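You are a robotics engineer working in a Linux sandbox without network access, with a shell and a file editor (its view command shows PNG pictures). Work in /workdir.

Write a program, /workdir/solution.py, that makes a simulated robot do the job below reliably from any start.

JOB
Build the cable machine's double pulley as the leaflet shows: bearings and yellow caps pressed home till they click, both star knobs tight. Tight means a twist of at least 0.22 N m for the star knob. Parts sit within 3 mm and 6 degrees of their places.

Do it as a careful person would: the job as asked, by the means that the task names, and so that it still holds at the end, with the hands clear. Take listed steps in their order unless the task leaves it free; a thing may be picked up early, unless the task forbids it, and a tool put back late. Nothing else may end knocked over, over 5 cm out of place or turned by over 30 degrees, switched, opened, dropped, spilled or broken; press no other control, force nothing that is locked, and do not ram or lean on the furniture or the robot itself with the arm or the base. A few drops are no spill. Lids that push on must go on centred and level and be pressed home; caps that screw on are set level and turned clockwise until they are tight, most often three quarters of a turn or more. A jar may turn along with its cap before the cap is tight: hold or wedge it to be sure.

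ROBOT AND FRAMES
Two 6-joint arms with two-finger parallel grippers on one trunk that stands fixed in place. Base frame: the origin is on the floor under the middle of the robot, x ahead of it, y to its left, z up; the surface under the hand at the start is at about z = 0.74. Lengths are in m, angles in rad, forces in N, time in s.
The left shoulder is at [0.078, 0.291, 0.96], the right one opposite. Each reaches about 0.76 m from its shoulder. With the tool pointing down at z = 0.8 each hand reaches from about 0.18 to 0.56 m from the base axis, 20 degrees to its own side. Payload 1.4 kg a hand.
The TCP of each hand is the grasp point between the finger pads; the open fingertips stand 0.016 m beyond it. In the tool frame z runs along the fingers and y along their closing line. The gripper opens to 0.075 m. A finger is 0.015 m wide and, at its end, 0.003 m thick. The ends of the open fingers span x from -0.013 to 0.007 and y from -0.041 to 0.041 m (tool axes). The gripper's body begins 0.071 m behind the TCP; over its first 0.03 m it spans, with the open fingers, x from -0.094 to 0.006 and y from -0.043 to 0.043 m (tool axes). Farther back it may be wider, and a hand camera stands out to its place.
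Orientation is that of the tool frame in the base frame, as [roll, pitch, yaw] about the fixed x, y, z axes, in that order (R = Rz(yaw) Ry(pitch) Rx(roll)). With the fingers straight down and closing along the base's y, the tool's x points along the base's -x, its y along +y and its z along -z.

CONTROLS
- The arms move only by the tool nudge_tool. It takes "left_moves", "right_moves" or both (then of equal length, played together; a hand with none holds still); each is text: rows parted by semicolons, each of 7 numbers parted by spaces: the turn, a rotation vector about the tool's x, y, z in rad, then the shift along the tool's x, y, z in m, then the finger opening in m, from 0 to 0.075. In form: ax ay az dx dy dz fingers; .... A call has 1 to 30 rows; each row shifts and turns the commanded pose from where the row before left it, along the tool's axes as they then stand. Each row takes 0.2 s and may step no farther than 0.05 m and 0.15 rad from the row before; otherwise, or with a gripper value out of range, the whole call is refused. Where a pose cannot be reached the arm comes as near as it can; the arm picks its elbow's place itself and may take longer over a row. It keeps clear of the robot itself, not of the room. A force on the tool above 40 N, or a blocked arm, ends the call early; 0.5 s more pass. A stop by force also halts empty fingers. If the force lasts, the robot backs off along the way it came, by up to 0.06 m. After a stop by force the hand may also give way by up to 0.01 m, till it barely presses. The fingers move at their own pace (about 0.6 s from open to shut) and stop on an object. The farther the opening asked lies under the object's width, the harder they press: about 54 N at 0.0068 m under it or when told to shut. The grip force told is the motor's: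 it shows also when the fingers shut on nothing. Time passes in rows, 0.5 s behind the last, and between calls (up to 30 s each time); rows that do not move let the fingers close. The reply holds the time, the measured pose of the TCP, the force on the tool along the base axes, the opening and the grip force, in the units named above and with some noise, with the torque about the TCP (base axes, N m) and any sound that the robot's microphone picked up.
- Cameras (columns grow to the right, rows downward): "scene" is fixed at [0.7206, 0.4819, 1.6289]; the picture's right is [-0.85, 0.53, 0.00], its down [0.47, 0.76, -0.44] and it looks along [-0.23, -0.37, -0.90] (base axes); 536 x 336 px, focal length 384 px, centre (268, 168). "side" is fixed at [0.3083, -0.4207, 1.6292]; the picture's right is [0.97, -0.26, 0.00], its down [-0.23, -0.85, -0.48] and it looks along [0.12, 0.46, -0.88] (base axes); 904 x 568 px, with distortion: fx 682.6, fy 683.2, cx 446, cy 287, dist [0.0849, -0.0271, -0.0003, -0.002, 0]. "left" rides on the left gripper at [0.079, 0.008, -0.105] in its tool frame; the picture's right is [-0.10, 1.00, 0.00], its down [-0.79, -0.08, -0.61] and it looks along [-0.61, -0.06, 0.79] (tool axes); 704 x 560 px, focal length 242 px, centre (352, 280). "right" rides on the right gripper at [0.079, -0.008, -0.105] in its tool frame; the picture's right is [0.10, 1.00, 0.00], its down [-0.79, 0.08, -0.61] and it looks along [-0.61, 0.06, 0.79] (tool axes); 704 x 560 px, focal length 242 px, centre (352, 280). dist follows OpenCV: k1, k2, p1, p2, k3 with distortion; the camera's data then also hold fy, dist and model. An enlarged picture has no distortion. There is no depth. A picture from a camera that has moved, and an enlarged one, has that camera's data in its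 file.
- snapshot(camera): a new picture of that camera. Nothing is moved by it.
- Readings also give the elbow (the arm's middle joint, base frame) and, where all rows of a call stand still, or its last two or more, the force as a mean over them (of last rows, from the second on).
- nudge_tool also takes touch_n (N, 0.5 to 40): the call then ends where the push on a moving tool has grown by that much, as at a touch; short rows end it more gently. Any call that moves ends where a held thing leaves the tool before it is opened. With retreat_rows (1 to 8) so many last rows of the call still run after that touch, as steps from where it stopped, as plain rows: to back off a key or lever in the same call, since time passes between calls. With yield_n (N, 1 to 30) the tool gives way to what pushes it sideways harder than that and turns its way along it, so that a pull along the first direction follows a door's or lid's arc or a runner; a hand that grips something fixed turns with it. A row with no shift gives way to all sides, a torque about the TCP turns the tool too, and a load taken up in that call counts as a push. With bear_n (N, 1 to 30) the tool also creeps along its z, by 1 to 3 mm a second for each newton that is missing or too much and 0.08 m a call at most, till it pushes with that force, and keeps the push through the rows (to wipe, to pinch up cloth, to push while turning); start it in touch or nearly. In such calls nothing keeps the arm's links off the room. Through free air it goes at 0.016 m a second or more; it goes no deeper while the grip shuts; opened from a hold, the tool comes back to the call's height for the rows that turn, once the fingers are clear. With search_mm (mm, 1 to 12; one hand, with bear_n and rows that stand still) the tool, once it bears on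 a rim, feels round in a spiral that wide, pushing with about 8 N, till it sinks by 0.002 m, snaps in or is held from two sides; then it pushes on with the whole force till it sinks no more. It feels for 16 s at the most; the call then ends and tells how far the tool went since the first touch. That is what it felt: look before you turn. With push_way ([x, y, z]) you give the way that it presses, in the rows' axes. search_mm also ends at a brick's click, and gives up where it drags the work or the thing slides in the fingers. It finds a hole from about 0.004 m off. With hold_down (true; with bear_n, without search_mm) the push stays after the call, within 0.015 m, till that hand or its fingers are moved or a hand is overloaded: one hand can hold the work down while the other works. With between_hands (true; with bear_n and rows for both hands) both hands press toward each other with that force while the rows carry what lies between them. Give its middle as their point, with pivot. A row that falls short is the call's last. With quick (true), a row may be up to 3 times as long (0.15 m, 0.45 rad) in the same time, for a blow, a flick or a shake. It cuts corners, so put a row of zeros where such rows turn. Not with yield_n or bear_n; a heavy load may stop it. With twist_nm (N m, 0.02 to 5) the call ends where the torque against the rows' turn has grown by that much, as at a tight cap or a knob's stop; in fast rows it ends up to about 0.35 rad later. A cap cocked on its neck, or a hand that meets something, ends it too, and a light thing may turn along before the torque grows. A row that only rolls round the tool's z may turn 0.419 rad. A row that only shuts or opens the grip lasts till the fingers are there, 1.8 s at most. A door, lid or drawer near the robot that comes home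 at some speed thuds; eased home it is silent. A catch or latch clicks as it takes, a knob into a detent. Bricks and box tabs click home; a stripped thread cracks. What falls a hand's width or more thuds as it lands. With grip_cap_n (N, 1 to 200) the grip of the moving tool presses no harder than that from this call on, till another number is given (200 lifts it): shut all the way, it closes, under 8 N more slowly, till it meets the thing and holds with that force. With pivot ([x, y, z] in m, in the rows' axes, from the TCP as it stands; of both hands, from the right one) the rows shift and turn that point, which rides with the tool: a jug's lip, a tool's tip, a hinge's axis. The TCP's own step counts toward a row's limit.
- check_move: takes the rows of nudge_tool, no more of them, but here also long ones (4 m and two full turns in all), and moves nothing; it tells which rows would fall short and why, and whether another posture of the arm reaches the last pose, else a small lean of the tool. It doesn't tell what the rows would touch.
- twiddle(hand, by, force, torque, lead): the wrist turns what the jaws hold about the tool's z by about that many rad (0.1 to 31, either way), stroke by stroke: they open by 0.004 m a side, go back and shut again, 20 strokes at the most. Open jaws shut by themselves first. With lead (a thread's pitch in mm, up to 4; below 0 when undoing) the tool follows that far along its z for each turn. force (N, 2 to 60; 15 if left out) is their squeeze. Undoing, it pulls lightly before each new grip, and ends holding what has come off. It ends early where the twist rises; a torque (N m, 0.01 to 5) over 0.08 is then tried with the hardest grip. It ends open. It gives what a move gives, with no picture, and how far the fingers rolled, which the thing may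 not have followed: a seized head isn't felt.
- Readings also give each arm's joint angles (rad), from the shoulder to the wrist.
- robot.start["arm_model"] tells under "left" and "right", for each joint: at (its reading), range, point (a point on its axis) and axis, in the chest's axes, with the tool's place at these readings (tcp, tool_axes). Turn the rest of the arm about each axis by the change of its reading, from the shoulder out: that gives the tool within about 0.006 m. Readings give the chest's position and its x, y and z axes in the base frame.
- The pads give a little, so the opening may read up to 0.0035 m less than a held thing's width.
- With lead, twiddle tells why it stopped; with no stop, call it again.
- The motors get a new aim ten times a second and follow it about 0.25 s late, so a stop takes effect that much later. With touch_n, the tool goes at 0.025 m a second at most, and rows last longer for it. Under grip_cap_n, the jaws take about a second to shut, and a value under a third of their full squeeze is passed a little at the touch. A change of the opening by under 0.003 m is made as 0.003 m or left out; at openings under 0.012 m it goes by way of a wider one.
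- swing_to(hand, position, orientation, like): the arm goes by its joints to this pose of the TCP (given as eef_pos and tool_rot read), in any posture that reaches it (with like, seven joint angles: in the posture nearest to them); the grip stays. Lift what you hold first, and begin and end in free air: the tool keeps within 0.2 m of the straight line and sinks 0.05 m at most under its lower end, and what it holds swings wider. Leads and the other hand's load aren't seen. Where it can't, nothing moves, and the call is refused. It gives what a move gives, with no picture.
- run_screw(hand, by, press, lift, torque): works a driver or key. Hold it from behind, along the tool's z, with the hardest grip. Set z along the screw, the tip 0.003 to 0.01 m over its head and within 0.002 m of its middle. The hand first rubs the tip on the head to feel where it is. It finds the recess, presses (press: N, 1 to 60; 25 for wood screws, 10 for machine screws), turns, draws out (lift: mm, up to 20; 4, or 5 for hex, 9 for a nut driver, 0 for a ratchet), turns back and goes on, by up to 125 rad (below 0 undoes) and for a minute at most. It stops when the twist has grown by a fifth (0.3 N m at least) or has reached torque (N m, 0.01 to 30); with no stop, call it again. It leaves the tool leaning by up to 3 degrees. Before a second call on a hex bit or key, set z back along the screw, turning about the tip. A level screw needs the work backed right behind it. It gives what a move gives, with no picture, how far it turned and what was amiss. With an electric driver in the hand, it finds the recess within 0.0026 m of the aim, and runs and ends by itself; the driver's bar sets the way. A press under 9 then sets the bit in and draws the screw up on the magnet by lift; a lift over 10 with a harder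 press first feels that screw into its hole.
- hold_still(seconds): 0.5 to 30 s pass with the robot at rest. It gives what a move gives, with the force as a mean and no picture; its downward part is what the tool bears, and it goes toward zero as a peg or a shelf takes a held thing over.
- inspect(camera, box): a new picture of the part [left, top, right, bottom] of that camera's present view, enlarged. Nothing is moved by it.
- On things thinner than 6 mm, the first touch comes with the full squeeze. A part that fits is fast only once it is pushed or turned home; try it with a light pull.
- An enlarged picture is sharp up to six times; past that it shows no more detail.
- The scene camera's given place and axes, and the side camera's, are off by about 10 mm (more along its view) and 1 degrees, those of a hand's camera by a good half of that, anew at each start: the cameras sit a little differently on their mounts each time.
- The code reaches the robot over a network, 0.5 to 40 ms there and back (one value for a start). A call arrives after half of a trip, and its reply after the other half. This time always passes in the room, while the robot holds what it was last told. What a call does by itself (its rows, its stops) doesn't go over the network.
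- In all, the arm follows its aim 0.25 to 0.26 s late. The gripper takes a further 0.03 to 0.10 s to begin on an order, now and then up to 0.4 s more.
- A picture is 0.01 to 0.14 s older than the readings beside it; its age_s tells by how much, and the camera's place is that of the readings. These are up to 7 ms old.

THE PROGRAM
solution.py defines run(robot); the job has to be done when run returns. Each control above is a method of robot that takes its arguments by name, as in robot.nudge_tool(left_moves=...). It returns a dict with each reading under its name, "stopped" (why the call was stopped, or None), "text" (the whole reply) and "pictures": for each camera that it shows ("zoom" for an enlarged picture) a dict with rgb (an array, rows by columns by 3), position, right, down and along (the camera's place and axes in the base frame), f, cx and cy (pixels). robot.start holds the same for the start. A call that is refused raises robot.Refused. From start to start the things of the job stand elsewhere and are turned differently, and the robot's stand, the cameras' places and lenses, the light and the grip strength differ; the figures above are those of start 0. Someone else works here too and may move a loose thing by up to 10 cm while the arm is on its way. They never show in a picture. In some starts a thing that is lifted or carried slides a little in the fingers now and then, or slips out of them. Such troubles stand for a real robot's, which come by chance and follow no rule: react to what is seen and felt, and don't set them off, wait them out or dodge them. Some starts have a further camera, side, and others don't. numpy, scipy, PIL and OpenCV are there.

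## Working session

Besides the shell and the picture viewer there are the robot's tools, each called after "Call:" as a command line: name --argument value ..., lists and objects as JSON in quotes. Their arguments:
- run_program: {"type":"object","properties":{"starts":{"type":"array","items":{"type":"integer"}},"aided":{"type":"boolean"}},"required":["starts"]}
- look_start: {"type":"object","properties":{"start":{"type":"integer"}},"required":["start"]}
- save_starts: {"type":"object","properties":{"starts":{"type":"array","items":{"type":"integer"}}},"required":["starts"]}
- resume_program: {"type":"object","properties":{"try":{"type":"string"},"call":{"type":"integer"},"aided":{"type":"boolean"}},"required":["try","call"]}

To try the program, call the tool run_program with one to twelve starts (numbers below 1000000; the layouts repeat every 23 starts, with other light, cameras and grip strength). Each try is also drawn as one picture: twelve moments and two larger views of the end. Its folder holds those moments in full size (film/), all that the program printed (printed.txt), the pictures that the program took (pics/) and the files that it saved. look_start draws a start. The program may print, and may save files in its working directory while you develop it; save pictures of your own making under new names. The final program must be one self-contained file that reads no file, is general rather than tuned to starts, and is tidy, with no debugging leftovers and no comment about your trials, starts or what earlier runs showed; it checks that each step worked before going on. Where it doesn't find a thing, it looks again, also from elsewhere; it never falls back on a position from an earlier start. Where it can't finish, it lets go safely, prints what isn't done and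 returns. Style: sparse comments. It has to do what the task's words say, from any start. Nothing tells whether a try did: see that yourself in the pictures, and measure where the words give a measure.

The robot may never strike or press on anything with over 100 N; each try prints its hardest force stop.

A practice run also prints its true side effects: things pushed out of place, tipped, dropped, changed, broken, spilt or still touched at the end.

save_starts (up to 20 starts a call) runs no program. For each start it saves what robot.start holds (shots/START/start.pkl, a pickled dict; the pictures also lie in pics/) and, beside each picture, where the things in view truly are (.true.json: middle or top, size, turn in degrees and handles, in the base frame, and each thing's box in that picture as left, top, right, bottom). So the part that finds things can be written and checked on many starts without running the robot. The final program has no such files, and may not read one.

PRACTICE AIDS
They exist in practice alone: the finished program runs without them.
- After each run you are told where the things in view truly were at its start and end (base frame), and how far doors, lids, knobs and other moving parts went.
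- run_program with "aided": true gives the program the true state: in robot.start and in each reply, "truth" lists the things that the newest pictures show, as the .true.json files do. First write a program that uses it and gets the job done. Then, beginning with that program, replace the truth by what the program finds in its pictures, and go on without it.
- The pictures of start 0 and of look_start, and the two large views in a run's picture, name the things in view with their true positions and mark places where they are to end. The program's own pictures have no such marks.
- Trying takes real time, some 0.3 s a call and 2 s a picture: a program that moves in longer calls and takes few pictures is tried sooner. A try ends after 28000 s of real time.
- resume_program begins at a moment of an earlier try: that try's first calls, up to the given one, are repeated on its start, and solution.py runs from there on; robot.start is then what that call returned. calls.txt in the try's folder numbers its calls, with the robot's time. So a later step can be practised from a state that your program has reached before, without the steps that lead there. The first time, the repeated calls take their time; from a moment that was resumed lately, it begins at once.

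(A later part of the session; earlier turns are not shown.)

```bash
cd /workdir/dev; sed -n 1,450p p5_job.py
```

```text
# ---------------------------------------------------------------- the job

WORK_TILTS = np.radians([20, 16, 24, 27])
FAR_TILTS = np.radians([20, 28, 36, 43, 48, 51, 54, 57, 10, 0, -10, -20, -30])
RESTING = [0.008, 0.008, 0.3, 0.02, 0.02, 0.006]
TIGHT, PITCH, LOBE = 0.38, 1.5 * MM, np.pi / 3


class Job:
    def __init__(self, robot):
        self.robot = robot
        self.calibration = Calibration()
        self.arms = [Arm(robot, side, self.calibration) for side in SIGN]
        self.scene = told_pose(robot.start['pictures']['scene'])
        self.plate, self.table_top, self.last_update = None, False, {}
        self.loose, self.fixtures, self.misses = [], [], []
        # The finished parts and the one that is on its post but not yet home, in the plate's axes.
        self.mounted, self.fresh = [], []
        self.threading, self.clicks = False, 0
        self.setbacks, self.random = Counter(), np.random.default_rng(0)

    def whim(self):
        """A random cost that makes a step be tried in other ways after it has failed."""
        return self.random.uniform(0, min(1.0, 0.4 * self.setbacks[len(self.mounted)]))

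    # ------------------------------------------------------------ moving about

    def stack(self):
        """The axle plate and the parts on it."""
        if not self.plate:
            return []
        return [self.plate] + [Thing(part.kind, self.plate.T @ part.T) for part in self.mounted + self.fresh]

    def covered(self):
        return any(part.kind is COVER for part in self.mounted + self.fresh)

    def obstacles(self, but=None, without=None):
        return np.vstack([thing.points() for thing in self.stack() + self.loose + self.fixtures
                          if thing is not but and thing.kind is not without])

    def safe_height(self, arm):
        """The height of the fingertips at which they and their load pass over everything."""
        top = max([thing.points()[:, 2].max() for thing in self.stack() + self.loose if thing is not arm.load], default=TABLE + 0.06)
        return top + 0.022 + (arm.load.kind.grip_height + 0.005 * arm.load.kind.weight if arm.load else 0.003)

    @staticmethod
    def raised(arm, T, height):
        """T lifted till the fingertips are at a height, and drawn in as far as the arm's reach asks."""
        T = shifted(T, UP * max(0.0, height - apply(T, TIP)[2]))
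        inward = rz(bearing_from(arm.side, T[:3, 3])) @ [-0.005, 0, 0]
        for k in range(20):
            if arm.solve(shifted(T, k * inward), 0.01) is not None:
                return shifted(T, k * inward)
        return T

    def lift(self, arm):
        height = self.safe_height(arm)
        for allowed, extra in ((0.004, 0.0), (0.008, 0.008)):
            if apply(arm.tool(), TIP)[2] < height - allowed:
                arm.follow(arm.straight(self.raised(arm, arm.tool(), height + extra), 0.01), free=False)

    def travel(self, arm, T, opening=None):
        """Up, across and down to T, with the other arm out of the way."""
        for other in self.arms:
            if other is not arm:
                self.park(other)
        self.cross(arm, T, opening)

    def cross(self, arm, T, opening=None):
        self.lift(arm)
        if not arm.load or not arm.aim_known:
            arm.swing(arm.rest(arm.q))
        height = self.safe_height(arm)
        end = self.raised(arm, T, height)
        a, b = arm.q, arm.need(end)
        n = int(2 + max(norm(end[:3, 3] - arm.tool()[:3, 3]) / 0.025, np.abs(b - a).max() / 0.09))
        path = []
        for s in np.linspace(0, 1, n + 1)[1:]:
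            q = a + (b - a) * (s - 0.6 * np.sin(2 * np.pi * s) / (2 * np.pi))
            via = self.raised(arm, arm.tool(q), height)
            for _ in range(20):
                if s < 1 and deck_room(via) < 0:
                    via = shifted(via, [0.005, 0, 0])
            lifted = arm.solve(via)
            path.append(q if lifted is None else lifted)
        if norm(change(T, end)) > 0.001:
            path += [path[-1]] + arm.straight(T, 0.012, end)
        arm.follow(path, opening)

    @staticmethod
    def lookout(arm, azimuth=0.9):
        """A pose high over the table; as a rule, out to the arm's own side."""
        azimuth *= SIGN[arm.side]
        return pose(facing(azimuth, 0.2), SHOULDER[arm.side] + rz(azimuth) @ [0.3, 0, 0.04])

    def parked(self, arm):
        return norm(arm.tool()[:3, 3] - self.lookout(arm)[:3, 3]) < 0.05

    def nearest_arm(self, thing):
        return min(self.arms, key=lambda arm: norm(thing.T[:3, 3] - SHOULDER[arm.side]) - 0.1 * arm.calibrated)

    def park(self, arm):
        if not self.parked(arm):
            self.cross(arm, self.lookout(arm))

    # ------------------------------------------------------------ looking

    @staticmethod
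    def view(arm, at, zoom):
        view = arm.look(at, zoom)
        if arm.load:
            view.screens.append((arm.tool() @ arm.in_hand, arm.load.kind.solids))
        return view

    def screen(self):
        """The axle plate with its finished parts, as something that hides other things."""
        return self.plate.T, assembly(self.mounted)(UP)[1]

    def see_fingers(self, arm):
        for _ in range(3):
            view = arm.look(apply(arm.tool(), [0, 0, 0.004]), 2.4)
            view.T, view.hand = self.calibration.mount(arm.side), None
            shape = finger_shape(arm.width)
            shifts = np.vstack([squares(0.012, 0.001) + depth * UP for depth in np.arange(-0.012, 0.013, 0.003)]) @ view.T[:3, :3].T
            start = pose(p=shifts[view.search(shape, pose(), shifts, 0.001).argmax()])
            match = view.fit(shape, start, [0.01] * 3 + [0.006] * 3, [0.004, 0.002, 0.001, 0.0005], pose())
            if match.quality > 0.7:
                return self.calibration.see_fingers(arm.side, view, match)
            arm.follow(arm.straight(shifted(arm.tool(), [0.02, -0.04 * SIGN[arm.side], 0]), 0.02))
        raise Failed(f'the {arm.side} fingers are not seen')

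    def see_plate(self, arm, at=None, zoom=2.2, doubt=0.0):
        """Measures the axle plate as this arm sees it now."""
        view = self.view(arm, apply(self.plate.T, [0, 0, 0.02]) if at is None else at, zoom)
        shape, step = assembly(self.mounted, self.fresh), 0.002 + 0.02 * doubt
        shifts = np.vstack([squares(0.02 + doubt, step) + 0.012 * k * UP for k in range(-int(45 * doubt), int(45 * doubt) + 1)])

        def fit(T, reaches):
            sigma = [0.006 + doubt] * 2 + [0.1] + [0.02] * 2 + [0.004 + 0.2 * doubt]
            return view.fit(shape, T, sigma, reaches, on_table(*T[:2, 3], heading(T)), 0.5 * MM if self.covered() else 0.2 * MM)

        match = fit(self.plate.T, [0.003, 0.0015, 0.0006])
        for yaw in sorted(np.arange(-6, 7) * 0.05, key=abs):
            if match.quality < (0.7 if yaw == 0 else 0.63):
                T = on_table(*self.plate.T[:2, 3], heading(self.plate.T) + yaw)
                other = fit(shifted(T, shifts[view.search(shape, T, shifts, step).argmax()]), [0.008, 0.005, 0.003, 0.0015, 0.0006])
                match = max(match, other, key=Match.merit)
        moved = change(match.T, self.plate.T)
        if norm(moved[3:]) > 0.001:
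            match = fit(match.T, [0.001, 0.0006])
        log('plate', arm.side, 'q %.2f n %d' % (match.quality, match.count), f1(change(match.T, self.plate.T)))
        surprise = norm(moved[3:]) > 0.008 + doubt or abs(moved[2]) > 0.05 + doubt
        if match.quality < (0.6 if surprise else 0.38 if self.covered() else 0.45) or match.count < 30:
            raise Unseen('the axle plate is not seen')
        self.plate.T = match.T
        moved = change(match.T, self.calibration.plate())
        if norm(moved[3:5]) > 0.004 + doubt or abs(moved[2]) > 0.025 + doubt:
            self.calibration.plate_moved(match.T, 0.03, 0.1)
        if match.quality > 0.65 and arm.weight < 2 and np.abs(arm.q - self.last_update.get(arm.side, 9)).max() > 0.06:
            self.last_update[arm.side] = arm.q
            self.calibration.see_plate(arm.side, arm.q, view, match)
            correction = self.calibration.camera(arm.side, arm.q) @ inv(view.T)
            self.plate.T, view.T = correction @ match.T, correction @ view.T
            view.screens, view.hand = [(correction @ T, solids) for T, solids in view.screens], (arm.tool(), arm.width)
        return view

    def calibrate(self, arm):
        """Looks at the axle plate: the first time from several postures, and at the fingers too."""
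        doubt, seen, looks = 0.05, 0, 1 if arm.calibrated else 4
        for reach, z, swing, tilt in ((0.3, 0.97, 0, 0.3), (0.42, 0.89, -0.7, 0.25), (0.4, 0.89, 0.7, 0.1), (0.46, 0.87, 0, 0.35),
                                      (0.36, 0.93, 0.35, 0.5), (0.48, 0.92, -0.35, 0.55), (0.33, 0.92, -0.3, 0.1)):
            way = self.plate.T[:3, 3] - SHOULDER[arm.side]
            azimuth, reach = np.arctan2(way[1], way[0]), min(reach, max(0.3, norm(way[:2]) - 0.02))
            beside = norm(way[:2]) - reach
            swing *= np.clip(1.3 - 3 * beside, 0.3, 1)
            T = pose(facing(azimuth + swing, tilt + np.clip(beside - 0.1, 0, 0.3)), [*(SHOULDER[arm.side] + rz(azimuth) @ [reach, 0, 0])[:2], z])
            if arm.solve(T, 0.03) is None or deck_room(T) < 0.003:
                continue
            self.travel(arm, T, OPEN)
            if not (arm.calibrated or seen):
                self.see_fingers(arm)
            distance = norm(self.plate.T[:3, 3] - self.calibration.camera(arm.side, arm.q)[:3, 3])
            try:
                self.see_plate(arm, None, np.clip(8 * distance, 1.5, 4), doubt)
            except Unseen:
                continue
            doubt, seen = 0.02, seen + 1
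            if seen == looks:
                break
        if seen < looks / 2:
            raise Unseen(f'the {arm.side} camera does not find the axle plate')
        arm.calibrated = True

    def see_thing(self, arm, thing, radius, zoom):
        """Measures a loose part near where it is believed to be."""
        kind = thing.kind
        view = self.view(arm, apply(thing.T, [0, 0, kind.height / 2]), zoom)
        view.screens.append(self.screen())
        step, sigma = 0.002 if kind.radius > 0.02 else 0.001, [0.04] * 2 + RESTING[2:] if kind is COVER else RESTING
        match = locate(view, kind.shape, kind.poses(thing.T), squares(radius, step), step, sigma)
        if match.quality < 0.8:
            across = squares(0.012, step) @ view.T[:3, :3].T
            match = max(match, locate(view, kind.shape, kind.poses(thing.T), across, step, sigma), key=Match.merit)
        for rise in (-0.007, 0.007, -0.014, 0.014) if kind is COVER else (-0.005, 0.005, -0.01):
            if match.quality < 0.75:
                T = pose(thing.T[:3, :3], view.along_ray(thing.T[:3, 3], thing.T[2, 3] - TABLE + rise))
                other = locate(view, kind.shape, kind.poses(T), squares(radius + abs(rise), step), step, sigma)
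                match = max(match, other, key=Match.merit)
        if match.quality < 0.55:
            leaning = view.fit(kind.shape, match.T, [0.2, 0.2] + RESTING[2:], [0.003, 0.0015, 0.0006, 0.0004])
            match = max(match, leaning, key=Match.merit)
        log('thing', kind.name, 'q %.2f n %d' % (match.quality, match.count), f1(change(match.T, thing.T)), f1(match.T[:3, 3]))
        if match.quality < 0.55:
            self.misses.append(thing)
            raise Failed(f'the {kind.name} is not where it was')
        thing.T = match.T if kind in (COVER, KNOB) else match.T @ pose(rz(heading(thing.T) - heading(match.T)))

    def look_closely(self, thing):
        arm, place = self.nearest_arm(thing), thing.T[:3, 3]
        if not arm.calibrated:
            self.calibrate(arm)
        self.travel(arm, self.raised(arm, gripping(place, bearing_from(arm.side, place), 0.7), TABLE + 0.09), OPEN)
        self.see_thing(arm, thing, 0.03, 1.6 if thing.kind is COVER else 3)

    def see_load(self, arm, doubt=0.0):
        """Measures how the part lies in the fingers, in which it may have slid or pivoted."""
        kind, tool = arm.load.kind, arm.tool()
        if not arm.holds():
            raise Failed(f'the {kind.name} has left the fingers')
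        T = tool @ arm.in_hand
        view = arm.look(apply(T, [0, 0, kind.height / 2]), np.clip(0.11 / (kind.radius + 0.3 * kind.height + 0.006), 1.5, 6))
        sigma = [0.03, 0.03, 0.1, 0.003, 0.003, 0.003]
        match = view.fit(kind.shape, T, sigma, [0.002, 0.001, 0.0005, 0.0003])
        pads, shifts = tool @ pose(p=[0, 0, 0.012]), squares(0.008, 0.001)[:, [0, 2, 1]] @ tool[:3, :3].T
        for pivot in (0, 0.15, -0.15, 0.3, -0.3):
            if match.quality < 0.65:
                other = locate(view, kind.shape, kind.poses(pads @ pose(ry(pivot)) @ inv(pads) @ T), shifts, 0.001, sigma)
                if other.merit() > match.merit() * (1.15 if pivot else 1):
                    match = other
        log('load', kind.name, 'q %.2f n %d' % (match.quality, match.count), f1(change(inv(tool) @ match.T, arm.in_hand)), 'w %.1f' % (arm.width * 1e3))
        if match.quality < 0.5:
            raise Failed(f'the {kind.name} is not seen in the hand')
        # A picture tells little about depth, so the part is taken to move along the line of sight only as it moves across it.
        before, after = (apply(at, [0, 0, kind.height / 2]) for at in (T, match.T))
        sight = (before - view.T[:3, 3]) / norm(before - view.T[:3, 3])
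        along = (after - before) @ sight
        allowed = doubt + 2 * max(0.0, norm(after - before - along * sight) - 0.45 * MM)
        arm.in_hand = inv(tool) @ shifted(match.T, sight * (np.clip(along, -allowed, allowed) - along))

    def see_post(self, view, x):
        """The top of a post in the plate's axes."""
        view.screens.append((self.plate.T, self.screen()[1][len(PLATE.solids):]))
        match = view.fit(post_shape(x), self.plate.T, [1e-4] * 3 + [5e-4, 5e-4, 1e-4], [0.001, 0.0005])
        offset = apply(inv(self.plate.T), match.T[:3, 3]) * [1, 1, 0] * (match.quality > 0.6 and match.count > 25)
        log('post', 'q %.2f n %d' % (match.quality, match.count), f1(offset))
        return offset + [x, 0, AXLE_TOP if x in AXLES else POST_TOP]

    def see_mounted(self, arm, kind, x, seat):
        """How far above its seat the part on a post is, or None where it is not there."""
        expected = self.fresh or self.missing()[kind]
        self.fresh = self.fresh or [Thing(kind, pose(p=(x, 0, seat)))]
        T = self.plate.T @ self.fresh[0].T
        distance = norm(T[:3, 3] - self.calibration.camera(arm.side, arm.q)[:3, 3])
        view = self.see_plate(arm, apply(self.plate.T, [x, 0, 0.035]), 1.5 if kind is COVER else np.clip(13 * distance, 1.5, 2.4))
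        view.screens.append(self.screen())
        T = self.plate.T @ pose(self.fresh[0].T[:3, :3], (x, 0, seat))

        def search(highest):
            shifts = np.arange(-0.001, highest, 0.001)[:, None, None] * UP + squares(0.001, 0.001)
            return locate(view, kind.shape, kind.poses(T), shifts.reshape(-1, 3), 0.001, [0.02, 0.02, 0.3, 0.003, 0.003, 0.005])

        match = max(search(AXLE_TOP - seat), search(0.0025), key=lambda match: match.quality)
        place, eye = apply(inv(self.plate.T), [match.T[:3, 3], view.T[:3, 3]]) - [x, 0, seat]
        ray = (place - eye) / norm(place - eye)
        place -= ray * (place[:2] @ ray[:2]) / (ray[:2] @ ray[:2] + 0.03)
        log('mounted', kind.name, 'q %.2f n %d' % (match.quality, match.count), f1(place), f1(match.T[:3, 2]))
        if match.quality < (0.29 if expected else 0.42) or norm(place[:2]) > 0.0025 or place[2] < -0.003:
            self.fresh = []
            return None
        self.fresh = [Thing(kind, pose(rz(heading(inv(self.plate.T) @ match.T) * (kind is KNOB)), (x, 0, seat + place[2])))]
        return place[2]

    def height_on_post(self, arm, kind, x, seat):
        proud = self.see_mounted(arm, kind, x, seat)
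        if proud is None:
            raise Failed(f'the {kind.name} is not on its post')
        return proud

    # ------------------------------------------------------------ finding the parts

    def views(self):
        """The scene camera's view, then the hand cameras' from high up, the most promising first."""
        for arm in self.arms:
            self.park(arm)
        yield panorama(self.robot, 'scene', self.scene, 3)
        middle = np.mean([thing.T[:3, 3] for thing in self.stack()[:1] + self.loose] or [[0.5, 0, TABLE]], axis=0)
        lookouts = [(arm, self.lookout(arm, azimuth)) for arm in self.arms for azimuth in (-0.6, 0.1, 0.8, 1.5)]
        lookouts.sort(key=lambda lookout: norm(apply(lookout[1], [-0.15, 0, 0.2]) - middle))
        for arm, T in lookouts[:5]:
            if self.plate and not arm.calibrated:
                self.calibrate(arm)
            self.travel(arm, T, OPEN)
            view = panorama(self.robot, arm.side, self.calibration.camera(arm.side, arm.q), 2)
            view.hand = arm.tool(), arm.width
            yield view

    def find_plate(self, view, lean):
        """Looks closely at each place where the axle plate may be, and corrects the view by it; tells whether it is found."""
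        known = self.plate
        matches = Ground(view, lean).slabs(assembly(self.mounted, self.fresh), 0, COVER_SEAT if self.covered() else PLATE_TOP,
                                           self.fixtures, heading(known.T) if known else 0)
        matches.sort(key=lambda match: (norm(match.T[:3, 3] - known.T[:3, 3]) if known else 0) - match.quality)
        for match in matches + [known] * bool(known):
            self.plate = Thing(PLATE, match.T)
            self.calibration.plate_moved(match.T, 0.03, 0.1)
            try:
                self.calibrate(self.nearest_arm(self.plate))
            except Unseen:
                continue
            if match is not known:
                view.T[:2, 3] += self.plate.T[:2, 3] - match.T[:2, 3]
            return True
        self.plate = known
        return False

    def find_cover(self, ground):
        """Finds the cover, which lies on its blocks or, away from them, on the table."""
        matches = ground.slabs(cover_shape, BLOCKS.height, BLOCKS.height + COVER.height, self.stack())
        if matches:
            T = max(matches, key=lambda match: match.quality).T
            propped = all(norm((thing.T - T)[:2, 3]) < 0.045 for thing in self.fixtures if thing.kind is BLOCKS)
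            self.loose.append(Thing(COVER, T if propped else pose(T[:3, :3], ground.view.along_ray(T[:3, 3], 0)), propped))
            self.fixtures = self.fixtures or ground.leaflet(self.loose[-1])

    def missing(self):
        """How many parts of each kind are neither on their posts nor found on the table."""
        return Counter(kind for kind, _, _ in STEPS[len(self.mounted + self.fresh):]) - Counter(thing.kind for thing in self.loose)

    def find_small_things(self, ground, least_quality):
        leaflet = [thing for thing in self.fixtures if thing.kind is LEAFLET]
        self.loose += ground.small_things(self.missing(), self.stack() + self.loose + leaflet + self.misses, least_quality)

    def survey(self):
        """Finds the axle plate and the parts that are still to be mounted; faint ones count only where no view is better."""
        earlier, self.loose, grounds, found = self.loose, [], [], False
        for number, view in enumerate(self.views()):
            lean = 0.015 if number else 0.003
            found = found or self.find_plate(view, lean)
            ground = Ground(view, lean)
            grounds.append(ground)
            if found and self.missing()[COVER]:
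                self.find_cover(ground)
            self.find_small_things(ground, 0.51)
            if number == 0:
                self.table_top |= Ground(View(self.robot.start['pictures']['scene'], view.T)).top
            if number == 0 or found and view.shows(self.plate.T[:3, 3]):
                self.table_top |= ground.top | ground.taken(self.stack() + self.loose, 7)
            log('SURVEY', number, {k.name: n for k, n in self.missing().items()})
            if found and not self.missing():
                break
        else:
            for ground in grounds:
                self.find_small_things(ground, 0.42)
            log('SURVEY faint', {k.name: n for k, n in self.missing().items()})
            self.misses = []
        if not found:
            raise Failed('the axle plate is not found')
        # A thing that has not moved may have been measured from close by.
        for thing in self.loose:
            for old in earlier:
                if old.kind is thing.kind and norm((old.T - thing.T)[:2, 3]) < min(0.02, 1.5 * thing.kind.radius):
                    thing.T[:2, 3] = old.T[:2, 3]

    # ------------------------------------------------------------ picking up and putting down

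    def grasps(self, arm, thing, tilts, for_mounting=False):
        """Ways to grip a thing, as (cost, grasp), the best first."""
        kind, obstacles = thing.kind, self.obstacles(thing, BLOCKS if thing.kind is COVER else None)
        yaws = np.radians(np.arange(0, 360, {KNOB: 60, COVER: 180 if for_mounting else 90}.get(kind, 15)))
        if kind is PLATE:
            obstacles = np.vstack([obstacles, apply(thing.T, kind.points[norm(kind.points[:, :2]) > 0.01])])
        options = [Grasp(arm, thing, yaw, tilt) for tilt in tilts for yaw in yaws]
        costs = [grasp.cost(obstacles, least_bend=0.75 * for_mounting) + grasp.by_holes + self.whim() for grasp in options]
        return [(costs[i], options[i]) for i in np.argsort(costs) if np.isfinite(costs[i])]

    def pick(self, grasp):
        arm, thing, kind = grasp.arm, grasp.thing, grasp.thing.kind
        log('PICK', kind.name, arm.side, 'yaw %.0f tilt %.0f' % (np.degrees(wrap(grasp.yaw + heading(thing.T))), np.degrees(grasp.tilt)), f1(thing.T[:3, 3]))

        def measure(radius, zoom):
            if kind is PLATE:
                self.see_plate(arm)
            else:
                self.see_thing(arm, thing, radius, zoom)

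        if not arm.calibrated:
            self.calibrate(arm)
        zoom = np.clip(0.075 / (kind.radius + 0.3 * kind.height + 0.006), 1.4, 5)
        self.travel(arm, self.raised(arm, grasp.tool(grasp.over + 0.025), TABLE + 0.07), grasp.gape)
        measure(0.03, min(zoom, 3.0))
        for _ in range(3):
            before = thing.T
            arm.follow(arm.straight(self.raised(arm, grasp.tool(grasp.over), 0)))
            measure(0.004, zoom)
            if norm((thing.T - before)[:3, 3]) < 0.004:
                break
        self.straddle(grasp)
        self.grip(grasp)
        if kind is not PLATE:
            self.loose.remove(thing)
        if kind is COVER and not any(other.kind is BLOCKS for other in self.fixtures):
            self.fixtures.append(Thing(BLOCKS, on_table(*thing.T[:2, 3], heading(thing.T))))

    def straddle(self, grasp):
        """Lowers the open fingers from just over a thing round it."""
        arm = grasp.arm
        gap = 0.007 if grasp.by_holes else 0.004
        if not grasp.by_holes:
            arm.trim(self.raised(arm, grasp.tool(grasp.over), 0), TIP, 0, 1.5 * MM * arm.coarseness(), 4 * MM)
        arm.follow(arm.straight(arm.tool(arm.poised(grasp.tool(), gap)), 0.006))
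        arm.trim(grasp.tool(), TIP, gap, 0.5 * MM if grasp.by_holes else 0.8 * MM * arm.coarseness(), 1.8 * MM)
        for extra in (0.002, 0.005):
            if grasp.short() > 1.2 * MM:
                arm.dip(grasp.short() + extra * (grasp.height < 1.5 * MM))
                log('short', f1(grasp.short()))
        if grasp.by_holes and grasp.short() > 1.2 * MM:
            arm.feel(0.008, 0.008)

    @staticmethod
    def grip(grasp):
        arm, thing, kind = grasp.arm, grasp.thing, grasp.thing.kind
        log('at', f1(apply(inv(thing.T) @ arm.tool(), TIP)))
        arm.relax()
        arm.set_opening(grasp.width - (0.008 if kind.weight > 2 else 0.006))
        log('grip w %.1f f %.0f' % (arm.width * 1e3, arm.grip))
        if abs(arm.width - grasp.width + 0.001) > 0.0035 or arm.grip < 6:
            arm.set_opening(grasp.gape)
            raise Failed(f'the {kind.name} is not between the fingers')
        arm.load, arm.in_hand, arm.held_width = thing, inv(arm.tool()) @ thing.T, arm.width
        arm.in_hand[1, 3], arm.weight = 0, kind.weight

    @staticmethod
    def let_go(arm, gap=0.012):
        arm.weight = 0.0
        arm.relax()
        arm.set_opening(min(OPEN, arm.width + gap))
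        arm.load = None
```

```bash
cd /workdir/dev; sed -n 451,901p p5_job.py
```

```text
    def put_down(self, arm, T):
        """Sets the load on the table at the pose T."""
        thing = arm.load
        log('PUT', thing.kind.name, f1(T[:3, 3]), heading(T))
        goal = T @ inv(arm.in_hand)
        self.travel(arm, shifted(goal, 0.02 * UP))
        arm.follow(arm.straight(shifted(goal, 0.004 * UP), 0.005), free=False)
        arm.dip(apply(arm.tool(), TIP)[2] - apply(goal, TIP)[2] + 0.006)
        T = arm.tool() @ arm.in_hand
        log('down', f1(T[:3, 3]), 'w %.1f' % (arm.width * 1e3))
        thing.T, thing.propped = on_table(*T[:2, 3], heading(T)), False
        self.let_go(arm)
        if thing is not self.plate:
            self.loose.append(thing)
        self.lift(arm)

    def free_places(self, thing, yaws, room):
        """Poses on the table at which the thing would have room on all sides."""
        others = cKDTree(self.obstacles(thing)[:, :2])
        outline = np.unique(thing.kind.points * [1, 1, 0], axis=0)[::3]
        top = cv2.morphologyEx(np.uint8(self.table_top), cv2.MORPH_CLOSE, np.ones((7, 7), np.uint8))
        inland = cv2.distanceTransform(top, cv2.DIST_L2, 5) * Ground.CELL
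        for x in np.arange(-0.01, 0.62, 0.025):
            for y in np.arange(-0.8, 0.81, 0.025):
                for yaw in yaws if off_deck(np.array([x, y])) > 0.06 else ():
                    P = apply(on_table(x, y, yaw), outline)
                    if inland[Ground.cell(P)].min() > 0.025 and others.query(P[:, :2])[0].min() > room:
                        yield on_table(x, y, yaw)

    def carry(self, thing, grasps, places):
        """Moves a thing by one of the grasps to one of the places, given as (effort, pose), the least first; gives the arm."""
        obstacles, best, way = self.obstacles(thing), np.inf, None
        turns = (0, np.pi) if thing.kind in (PLATE, COVER) else np.radians(np.arange(0, 360, 20))
        for effort, T in places:
            hopeful = [(effort + cost, grasp) for cost, grasp in grasps if effort + cost + 0.6 < best]
            if not hopeful:
                break
            for (cost, grasp), yaw in product(hopeful, turns):
                total = cost + grasp.landing().cost(obstacles, T @ pose(rz(yaw)))
                if total < best:
                    best, way = total, (grasp, T @ pose(rz(yaw)))
        if way is None:
            raise Failed(f'there is no way to move the {thing.kind.name}')
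        grasp, T = way
        self.pick(grasp)
        self.put_down(grasp.arm, grasp.landing().tool(0, T) @ inv(grasp.tool(0, T)) @ T)
        return grasp.arm

    def bring(self, thing, workers):
        """Puts a thing down where one of the workers can take it well."""
        if min(norm((thing.T[:3, 3] - at)[:2]) for at in SHOULDER.values()) > 0.62:
            self.look_closely(thing)
        grasps = sum((self.grasps(arm, thing, FAR_TILTS)[:4] for arm in self.arms), [])
        is_cover = thing.kind is COVER
        obstacles = self.obstacles(thing)

        def effort(T):
            stretch = min(abs(norm((T[:3, 3] - SHOULDER[arm.side])[:2]) - 0.43) for arm in workers)
            return 10 * stretch + 3 * norm(T[:3, 3] - thing.T[:3, 3])

        def handy(T):
            return any(Grasp(arm, thing, yaw, WORK_TILTS[0]).cost(obstacles, T) < 0.8 for arm in workers
                       for yaw in ((0, np.pi) if is_cover else [bearing_from(arm.side, T[:3, 3])]))

        places = sorted(self.free_places(thing, np.radians(np.arange(0, 180, 22.5)) if is_cover else [0], 0.03), key=effort)
        self.carry(thing, grasps, ((effort(T), T) for T in places if handy(T)))

    def set_aside(self, arm):
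        """Puts the load down on a free place nearby."""
        self.lift(arm)
        held, obstacles = arm.tool() @ arm.in_hand, self.obstacles(arm.load)
        places = self.free_places(arm.load, heading(held) + np.radians([0, -30, 30, -60, 60]), 0.03)
        for T in sorted(places, key=lambda T: norm(change(T, held) * [0, 0, 0.1, 1, 1, 0])):
            goal = T @ inv(arm.in_hand)
            if all(arm.solve(shifted(goal, h * UP), 0.1) is not None for h in (0, 0.1)) and clearance(goal, arm.width + 0.012, obstacles) > 0.012:
                return self.put_down(arm, T)
        raise Failed(f'there is no place for the {arm.load.kind.name}')

    def free_hands(self):
        """Lets go of whatever is held, safely, and lifts the hands clear."""
        for arm in self.arms:
            if arm.load and not arm.holds():
                arm.load, arm.weight = None, 0.0
            if arm.load and self.fresh:
                self.let_go(arm)
            elif arm.load:
                self.set_aside(arm)
            self.lift(arm)

    # ------------------------------------------------------------ the work place

    @staticmethod
    def serves(arm, T):
        """Whether an arm can work on all posts of the plate at T."""
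        def fits(x, yaw, height):
            tool = gripping(apply(T, [x, 0, height]), heading(T) + yaw, WORK_TILTS[0])
            return arm.solve(tool, 0.15) is not None and deck_room(tool) > 0.008
        return any(all(fits(x, yaw, height) for x in POSTS[::2] for height in (0.1, 0.005)) for yaw in (0, np.pi))

    def set_up(self):
        """Stands the axle plate where the arms can best work on it."""
        if self.mounted or self.threading or all(self.serves(arm, self.plate.T) for arm in self.arms):
            return
        reach = {arm: [norm((thing.T[:3, 3] - SHOULDER[arm.side])[:2]) < 0.56 for thing in self.loose] for arm in self.arms}

        def effort(T):
            workers = [arm for arm in self.arms if norm((T[:3, 3] - SHOULDER[arm.side])[:2]) < 0.53 and self.serves(arm, T)]
            if not workers:
                return np.inf
            far = np.sum(~np.any([reach[arm] for arm in workers], axis=0))
            stretch = max(abs(norm((T[:3, 3] - SHOULDER[arm.side])[:2]) - 0.38) for arm in workers)
            return far + 10 * stretch + 2 * norm(T[:3, 3] - self.plate.T[:3, 3]) + 20 * max(0.0, 0.13 - off_deck(T[:3, 3]))

        places = [(effort(T), T) for T in self.free_places(self.plate, np.radians(np.arange(0, 180, 15)), 0.022)]
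        log('stations', len(places), sorted(round(e, 2) for e, _ in places)[:5], 'now', effort(self.plate.T))
        places = sorted((place for place in places if place[0] < effort(self.plate.T) - 1), key=lambda place: place[0])
        if places:
            grasps = sum((self.grasps(arm, self.plate, FAR_TILTS)[:12] for arm in self.arms), [])
            self.see_plate(self.carry(self.plate, grasps, places), doubt=0.02)

    # ------------------------------------------------------------ mounting

    def post_yaw(self, arm, kind, x, seat, tilt):
        """The best heading of the hand at a post, from the plate's long axis, as (cost, yaw)."""
        heights = seat + kind.grip_height, AXLE_TOP + kind.grip_height + 0.02
        openings = kind.width, min(OPEN, kind.width + 0.012)
        obstacles, options = self.obstacles(), [(np.inf, 0)]
        local = apply(inv(self.plate.T), obstacles) - [x, 0, 0]
        obstacles = obstacles[(norm(local[:, :2]) > (kind.radius + 0.001 if self.fresh else 0.006)) & (local[:, 2] > heights[0] + (0.01 if kind is BEARING else 0.002))]
        for swing in (0,) if kind is COVER else np.radians([0, -8, 8, -16, 16, -25, 25, -40, 40, -55, 55, -70, 70, 90]):
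            for yaw in (swing, swing + np.pi):
                poses = [gripping(apply(self.plate.T, [x, 0, h]), heading(self.plate.T) + yaw, tilt) for h in heights]
                joints = [arm.solve(T, 0.08) for T in poses]
                if all(q is not None for q in joints):
                    room = min(clearance(T, opening, obstacles) for T in poses for opening in openings)
                    if room > 0.002:
                        cost = 0.3 * abs(joints[0][5]) + 0.5 * abs(swing) + (abs(swing) > 0.5) + 100 * max(0.0, 0.012 - room)
                        options.append((cost + 0.7 * strain(joints[1]) + 0.5 * self.whim(), yaw))
        return min(options)

    def fetch(self, kind, x, seat):
        """Picks up a part of this kind with an arm that can mount it."""
        for _ in range(4):
            at_post = {(arm, tilt): self.post_yaw(arm, kind, x, seat, tilt)[0] for arm in self.arms for tilt in WORK_TILTS}
            workers = [arm for arm in self.arms if at_post[arm, WORK_TILTS[0]] < np.inf]
            things = [thing for thing in self.loose if thing.kind is kind]
            if not workers or not things:
                break
            options = [(cost + at_post[arm, grasp.tilt] + 0.1 * self.parked(arm), grasp) for arm in workers
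                       for thing in things for cost, grasp in self.grasps(arm, thing, WORK_TILTS, True)]
            cost, grasp = min(options, key=lambda option: option[0], default=(np.inf, None))
            if cost < np.inf:
                self.pick(grasp)
                return grasp.arm
            self.bring(min(things, key=lambda thing: norm(thing.T[:3, 3] - self.plate.T[:3, 3])), workers)
        raise Failed(f'no {kind.name} can be fetched')

    def over_post(self, arm, place, yaw):
        """The tool pose that holds the load upright with its underside at a place on the plate."""
        R = facing(heading(self.plate.T) + yaw, np.arcsin(-arm.in_hand[0, 2]))
        R = turn(np.cross(R @ arm.in_hand[:3, 2], self.plate.T[:3, 2])) @ R
        if arm.load.kind is COVER:
            R = rz(wrap(heading(self.plate.T) - heading(R @ arm.in_hand[:3, :3]), np.pi)) @ R
        return pose(R, apply(self.plate.T, place) - R @ arm.in_hand[:3, 3])

    def base(self, arm):
        """The load's underside in the plate's axes."""
        return apply(inv(self.plate.T) @ arm.tool(), arm.in_hand[:3, 3])

    def align(self, arm, top, offset, yaw, aside):
        """Poises the load just over the top of a post. The cover hides the posts, so it comes in from the side."""
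        is_cover, gap, point = arm.load.kind is COVER, 2.5 * MM, arm.in_hand[:3, 3]
        if is_cover:
            arm.follow(arm.straight(self.over_post(arm, top + aside + 0.012 * UP, yaw), 0.01))
            arm.follow(arm.straight(self.over_post(arm, top + 0.8 * aside + 0.008 * UP, yaw), 0.005))
            self.see_plate(arm, None, 1.4)
            arm.follow(arm.straight(self.over_post(arm, top + 0.007 * UP, yaw), 0.01))
        arm.follow(arm.straight(arm.tool(arm.poised(self.over_post(arm, top + offset, yaw), gap + 0.001)), 0.008))
        for _ in range(3):
            if not is_cover:
                self.see_plate(arm, apply(self.plate.T, top - 0.015 * UP))
            before = apply(arm.tool(), point)
            arm.trim(self.over_post(arm, top + offset, yaw), point, gap, 0.4 * MM, 1.5 * MM, 0.006 if is_cover else 1)
            if is_cover or norm(apply(arm.tool(), point) - before) < 0.002:
                break
        log('aligned', f1(offset), f1(arm.miss(self.over_post(arm, top + offset, yaw), point, gap)[0]), f1(self.base(arm) - top))

    def enter(self, arm, top):
        """Lowers the poised load and feels for the post; tells whether it has gone on."""
        arm.dip(self.base(arm)[2] - top[2] + 0.0045)
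        log('dipped', f1(self.base(arm) - top))
        for sway in (0.006, 0.016, 0.028):
            if self.base(arm)[2] > top[2] - 0.0035 and norm((self.base(arm) - top)[:2]) < 0.004:
                arm.feel(0.005, sway, 0.03 * (arm.load.kind is COVER))
                log('felt', f1(self.base(arm) - top), arm.wrench[3:])
        return self.base(arm)[2] < top[2] - 0.0035 and norm((self.base(arm) - top)[:2]) < 0.0055

    def thread(self, arm, x, seat):
        """Lowers the load over the post at x; gives the hand's heading."""
        kind = arm.load.kind
        self.lift(arm)
        self.see_load(arm, 0.7 * MM)
        cost, yaw = self.post_yaw(arm, kind, x, seat, np.arcsin(-arm.in_hand[0, 2]))
        log('THREAD', kind.name, x, 'cost %.2f yaw %.0f' % (cost, np.degrees(yaw)), f1(arm.in_hand[:3, 3]), f1(arm.in_hand[:3, 2]))
        if cost == np.inf:
            raise Failed(f'the {kind.name} lies badly in the fingers')
        top = np.array([x, 0, AXLE_TOP if x in AXLES or kind is COVER else POST_TOP])
        aside = np.array([0, 0.055 * np.sign(self.plate.T[0, 1]), 0]) * (kind is COVER)
        self.threading = True
        self.travel(arm, self.over_post(arm, top + aside + 0.025 * UP, yaw))
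        view = self.see_plate(arm, apply(self.plate.T, top - 0.02 * UP), 1.6 if kind is COVER else 2.2)
        self.see_load(arm)
        if kind is not COVER:
            top = self.see_post(view, x)
        way = 0
        for probe in ((0, 0), (1.5, 0), (0, 0), (-1.5, 0), (0, 1.8), (0, -1.8), (3, 0)):
            self.align(arm, top, rz(yaw) @ [way * probe[0], probe[1], -0.4] * MM, yaw, aside)
            if self.enter(arm, top):
                break
            # A part that seems to be stopped above the post is farther from the camera than it looks.
            high = self.base(arm)[2] - top[2]
            way = way or (-1 if high > 0 else 1)
            log('blocked', f1(self.base(arm) - top))
            arm.follow(arm.straight(shifted(arm.tool(), (0.008 + max(0.0, -high)) * UP), 0.004), free=False)
            self.see_load(arm)
        else:
            raise Failed(f'the {kind.name} does not go on its post')
        self.fresh = [Thing(kind, pose(p=(x, 0, seat)))]
        self.sink(arm, top, seat, yaw)
        return yaw

    def sink(self, arm, top, seat, yaw):
        """Slides the load down its post as far as it goes freely, and leaves it there."""
        kind = arm.load.kind
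        while True:
            height = self.base(arm)[2]
            goal = max(seat - 0.002, height - (0.007 if kind in (KNOB, CAP) or height > top[2] - 0.008 else 0.02))
            arm.follow(arm.straight(self.over_post(arm, [*top[:2], goal], yaw), 0.005), free=False)
            log('sunk', f1(self.base(arm) - [*top[:2], seat]), arm.wrench[3:])
            if kind not in (KNOB, CAP) and seat + 0.005 < self.base(arm)[2] > height - 0.002:
                arm.feel(0.005, 0.016, 0.04 * (kind is COVER))
                log('felt', f1(self.base(arm) - [*top[:2], seat]), arm.wrench[3:])
            if self.base(arm)[2] < seat + 0.0015 or self.base(arm)[2] > height - 0.002:
                break
        self.calibration.plate_moved(self.plate.T, 0.002, 0.02)
        self.let_go(arm)
        self.lift(arm)

    def hover(self, kind, x, seat):
        """Brings an empty hand over a post; gives the arm and its heading."""
        options = [(*self.post_yaw(arm, kind, x, seat, WORK_TILTS[0]), arm) for arm in self.arms]
        cost, yaw, arm = min(options, key=lambda option: option[0] + 0.3 * self.parked(option[2]))
        if cost == np.inf:
            raise Failed(f'no arm reaches the post of the {kind.name}')
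        if not arm.calibrated:
            self.calibrate(arm)
        self.travel(arm, gripping(apply(self.plate.T, [x, 0, 0.09]), heading(self.plate.T) + yaw, WORK_TILTS[0]), min(OPEN, kind.width + 0.012))
        return arm, yaw

    def push_down(self, arm, x, seat, yaw):
        """Takes hold of a part that is stuck on its post and works it down."""
        part = self.stack()[-1]
        grasp = Grasp(arm, part, yaw, WORK_TILTS[0])
        arm.follow(arm.straight(grasp.tool(grasp.over)), grasp.gape)
        self.straddle(grasp)
        self.grip(grasp)
        self.sink(arm, np.array([x, 0, AXLE_TOP]), seat, yaw)

    def clicked(self):
        return sum(arm.clicks for arm in self.arms) > self.clicks

    def press(self, arm, x, yaw):
        """Presses the part on a post down with the fingertips till it clicks."""
        part = self.fresh[0]
        top = part.T[2, 3] + part.kind.height

        def at(height):
            return gripping(apply(self.plate.T, [x, 0, height]), heading(self.plate.T) + yaw, WORK_TILTS[0], 0)

        arm.follow(arm.straight(at(max(top + 0.01, AXLE_TOP + 0.005))), 0.019 if part.kind is BEARING else 0.0)
        self.see_plate(arm, apply(self.plate.T, [x, 0, 0.04]))
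        if part.kind is BEARING:
            arm.trim(at(AXLE_TOP + 0.005), TIP, 0, 1.5 * MM, 4 * MM)
        arm.follow(arm.straight(arm.tool(arm.poised(at(top), 0.004)), 0.008))
        arm.trim(at(top), TIP, 0.004, 0.7 * MM, 2 * MM)
        arm.dip(apply(arm.tool(), TIP)[2] - apply(at(top), TIP)[2] + 0.002)
        try:
            for force in (8, 15, 21, 26, 30, 33):
                arm.bear(force)
                log('press', force, f1(apply(inv(self.plate.T) @ arm.tool(), TIP) - [x, 0, top]), arm.wrench[3:], self.clicked())
                if self.clicked():
                    break
        except Stopped:
            pass
        arm.relax()
        self.lift(arm)

    # ------------------------------------------------------------ tightening the knobs

    def best_stroke(self, x):
        """The arm and tilt with the widest range of headings round the axle at x, and that range."""
        place = apply(self.plate.T, [x, 0, 0.044 + KNOB.grip_height])
        obstacles = self.obstacles()
        obstacles = obstacles[(obstacles[:, 2] > TABLE + 0.06) & (norm(obstacles[:, :2] - place[:2]) > 0.03)]
        options = []
        for arm in self.arms:
            for tilt in np.radians([6, 12, 20, 27]):
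                stroke, handicap = [], 0.4 * self.parked(arm) + self.whim()
                for yaw in bearing_from(arm.side, place) + np.radians(np.arange(-120, 121, 5)):
                    poses = [gripping(place + h * UP, yaw, tilt) for h in (0, 0.04)]
                    q = arm.solve(poses[0])
                    if all(arm.solve(T, 0.1) is not None and clearance(T, 0.056, obstacles) > 0.005 for T in poses) and q[2] > 0.8:
                        stroke.append((yaw, strain(q)))
                        worth = min(yaw - stroke[0][0], 3.3) - 2 * np.mean(stroke, axis=0)[1] - 0.1 * abs(q[5])
                        options.append((worth - handicap, arm, tilt, stroke[0][0], yaw))
                    else:
                        stroke = []
        _, arm, tilt, low, high = max(options, key=lambda option: option[0], default=(0, None, 0, 0, 0))
        if high - low < LOBE + 0.1:
            raise Failed('no arm can turn the star knob')
        return arm, tilt, low, high

    @staticmethod
    def twist(arm, axle, angle, force):
        """Turns the knob in the hand clockwise while bearing on it, and steers it back to where its axle stood."""
        T = arm.tool()
        knob = pose(p=apply(T, arm.in_hand[:3, 3]))
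        back = np.clip((axle - knob[:3, 3]) * [1, 1, 0], -0.008, 0.008)
        path = [arm.need(shifted(knob, s * back) @ pose(rz(-s * angle)) @ inv(knob) @ T)
                for s in np.linspace(0, 1, 3 + int(angle / 0.085))[1:]]
        aims = [aim + arm.effort(q, -force * UP) for aim, q in zip(arm.leading(path)[0], path)]
        arm.play(aims + [aims[-1]] * 2)
        turned = -change(arm.tool(), T)[2]
        if turned < angle - 0.08 and arm.wrench[2] < 0.6:
            # The robot has held the command back, which the reply does not tell.
            arm.aim, arm.aim_known = arm.aim + arm.q - path[-1], False
        return turned

    def screw(self, x, seat):
        """Turns the knob on the axle at x down, stroke by stroke, till it is tight."""
        arm, tilt, low, high = self.best_stroke(x)
        log('SCREW', arm.side, np.degrees([tilt, low, high]))
        if not arm.calibrated:
            self.calibrate(arm)
        twist, snug, firm, now, axle = 0.0, 0.0, 0.0, None, None

        def tight():
            return twist >= TIGHT or firm > 0.25

        for _ in range(70):
            knob = self.stack()[-1]
            start = high - (high - heading(knob.T)) % LOBE
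            grasp = Grasp(arm, knob, start - heading(knob.T), tilt)
            if now is None:
                self.travel(arm, grasp.tool(grasp.over + 0.005), 0.056)
            else:
                arm.follow([arm.need(gripping(knob.T[:3, 3] + UP * (grasp.height + MM), yaw, tilt))
                            for yaw in np.linspace(now, start, 3 + int(abs(start - now) / 0.12))[1:]])
            proud = self.height_on_post(arm, KNOB, x, seat)
            knob.T = self.stack()[-1].T
            grasp.yaw = start - heading(knob.T) - wrap(start - heading(knob.T), LOBE)
            if now is None:
                axle = knob.T[:3, 3]
                self.straddle(grasp)
            else:
                arm.trim(grasp.tool(MM), TIP, 0, 0.8 * MM, 2 * MM)
                if grasp.short() > 3.2 * MM:
                    arm.dip(grasp.short() - MM)
            self.grip(grasp)
            now = start
            while now > low + 0.05 and arm.aim_known and not tight() and snug < 1.3:
                angle, force = (0.11, 20) if twist > 0.1 else (0.2, 12) if proud < 1.5 * MM else (0.6, 4)
                angle = min(angle, now - low)
                turned = self.twist(arm, axle, angle, force)
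                now, proud = now - turned, proud - PITCH * turned / (2 * np.pi)
                arm.torques.append(arm.wrench[2])
                twist = arm.wrench[2] - min(0.16, np.median(arm.torques))
                snug, firm = (snug + turned) * (twist > 0.1), firm + turned * (twist > 0.8 * TIGHT)
                log('  twist %.3f of %.3f: %.2f' % (turned, angle, twist), arm.wrench, f1(self.base(arm) - [x, 0, seat]))
            self.let_go(arm, 0.018)
            left = arm.tool() @ arm.in_hand
            self.plate.T = shifted(self.plate.T, (left[:3, 3] - apply(self.plate.T, [x, 0, 0])) * [1, 1, 0])
            self.calibration.plate_moved(self.plate.T, 0.003, 0.03)
            self.fresh = [Thing(KNOB, pose(rz(heading(left) - heading(self.plate.T)), (x, 0, seat + max(0.0, proud))))]
            if tight() or snug >= 1.3:
                break
            if not arm.aim_known:
                low, now = min(now + 0.1, high - LOBE - 0.1), None
        self.lift(arm)
        if not tight() or self.height_on_post(arm, KNOB, x, seat) > 1.5 * MM:
            raise Failed('the star knob is not tight')

    # ------------------------------------------------------------ the steps

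    def mount(self, kind, x, seat):
        """Does one step of the leaflet, or the rest of it."""
        proud = None
        if self.threading:
            arm, yaw = self.hover(kind, x, seat)
            proud = self.see_mounted(arm, kind, x, seat)
            if proud is None and self.missing()[kind]:
                raise Failed(f'the {kind.name} is neither on its post nor on the table')
        if proud is None:
            self.threading = False
            arm = self.fetch(kind, x, seat)
            yaw = self.thread(arm, x, seat)
            proud = self.height_on_post(arm, kind, x, seat)
        if kind is KNOB:
            self.screw(x, seat)
        elif kind in (BEARING, CAP):
            for _ in range(2):
                if not self.clicked():
                    self.press(arm, x, yaw)
                    proud = self.height_on_post(arm, kind, x, seat)
            if proud > (2.5 * MM if self.clicked() else 0.5 * MM):
                self.clicks = sum(arm.clicks for arm in self.arms)
                raise Failed(f'the {kind.name} has not clicked home')
        elif proud > 3 * MM:
            self.push_down(arm, x, seat, yaw)
            if self.height_on_post(arm, kind, x, seat) > 3 * MM:
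                raise Failed(f'the {kind.name} is stuck on its post')
        self.mounted.append(Thing(kind, pose(self.fresh[0].T[:3, :3], (x, 0, seat))))
        self.fresh, self.threading, self.clicks = [], False, sum(arm.clicks for arm in self.arms)

    def build(self):
        self.free_hands()
        self.survey()
        self.set_up()
        for step in STEPS[len(self.mounted):]:
            checkpoint(self)
            self.mount(*step)

    def finish(self):
        self.free_hands()
        for arm in self.arms:
            self.park(arm)


def work(job, robot):
    while len(job.mounted) < len(STEPS) and job.setbacks[len(job.mounted)] < 8:
        try:
            job.build()
        except (Failed, robot.Refused) as reason:
            log('FAILED', reason, [f.name for f in traceback.extract_tb(reason.__traceback__)][2:])
            job.setbacks[len(job.mounted)] += 1
    try:
        job.finish()
    except (Failed, robot.Refused) as reason:
        print('The hands are not parked:', reason)
    left = Counter(kind.name for kind, _, _ in STEPS[len(job.mounted):])
    print('Not mounted: ' + ', '.join(f'{n} x {name}' for name, n in left.items()) if left else 'The double pulley is built.')
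```

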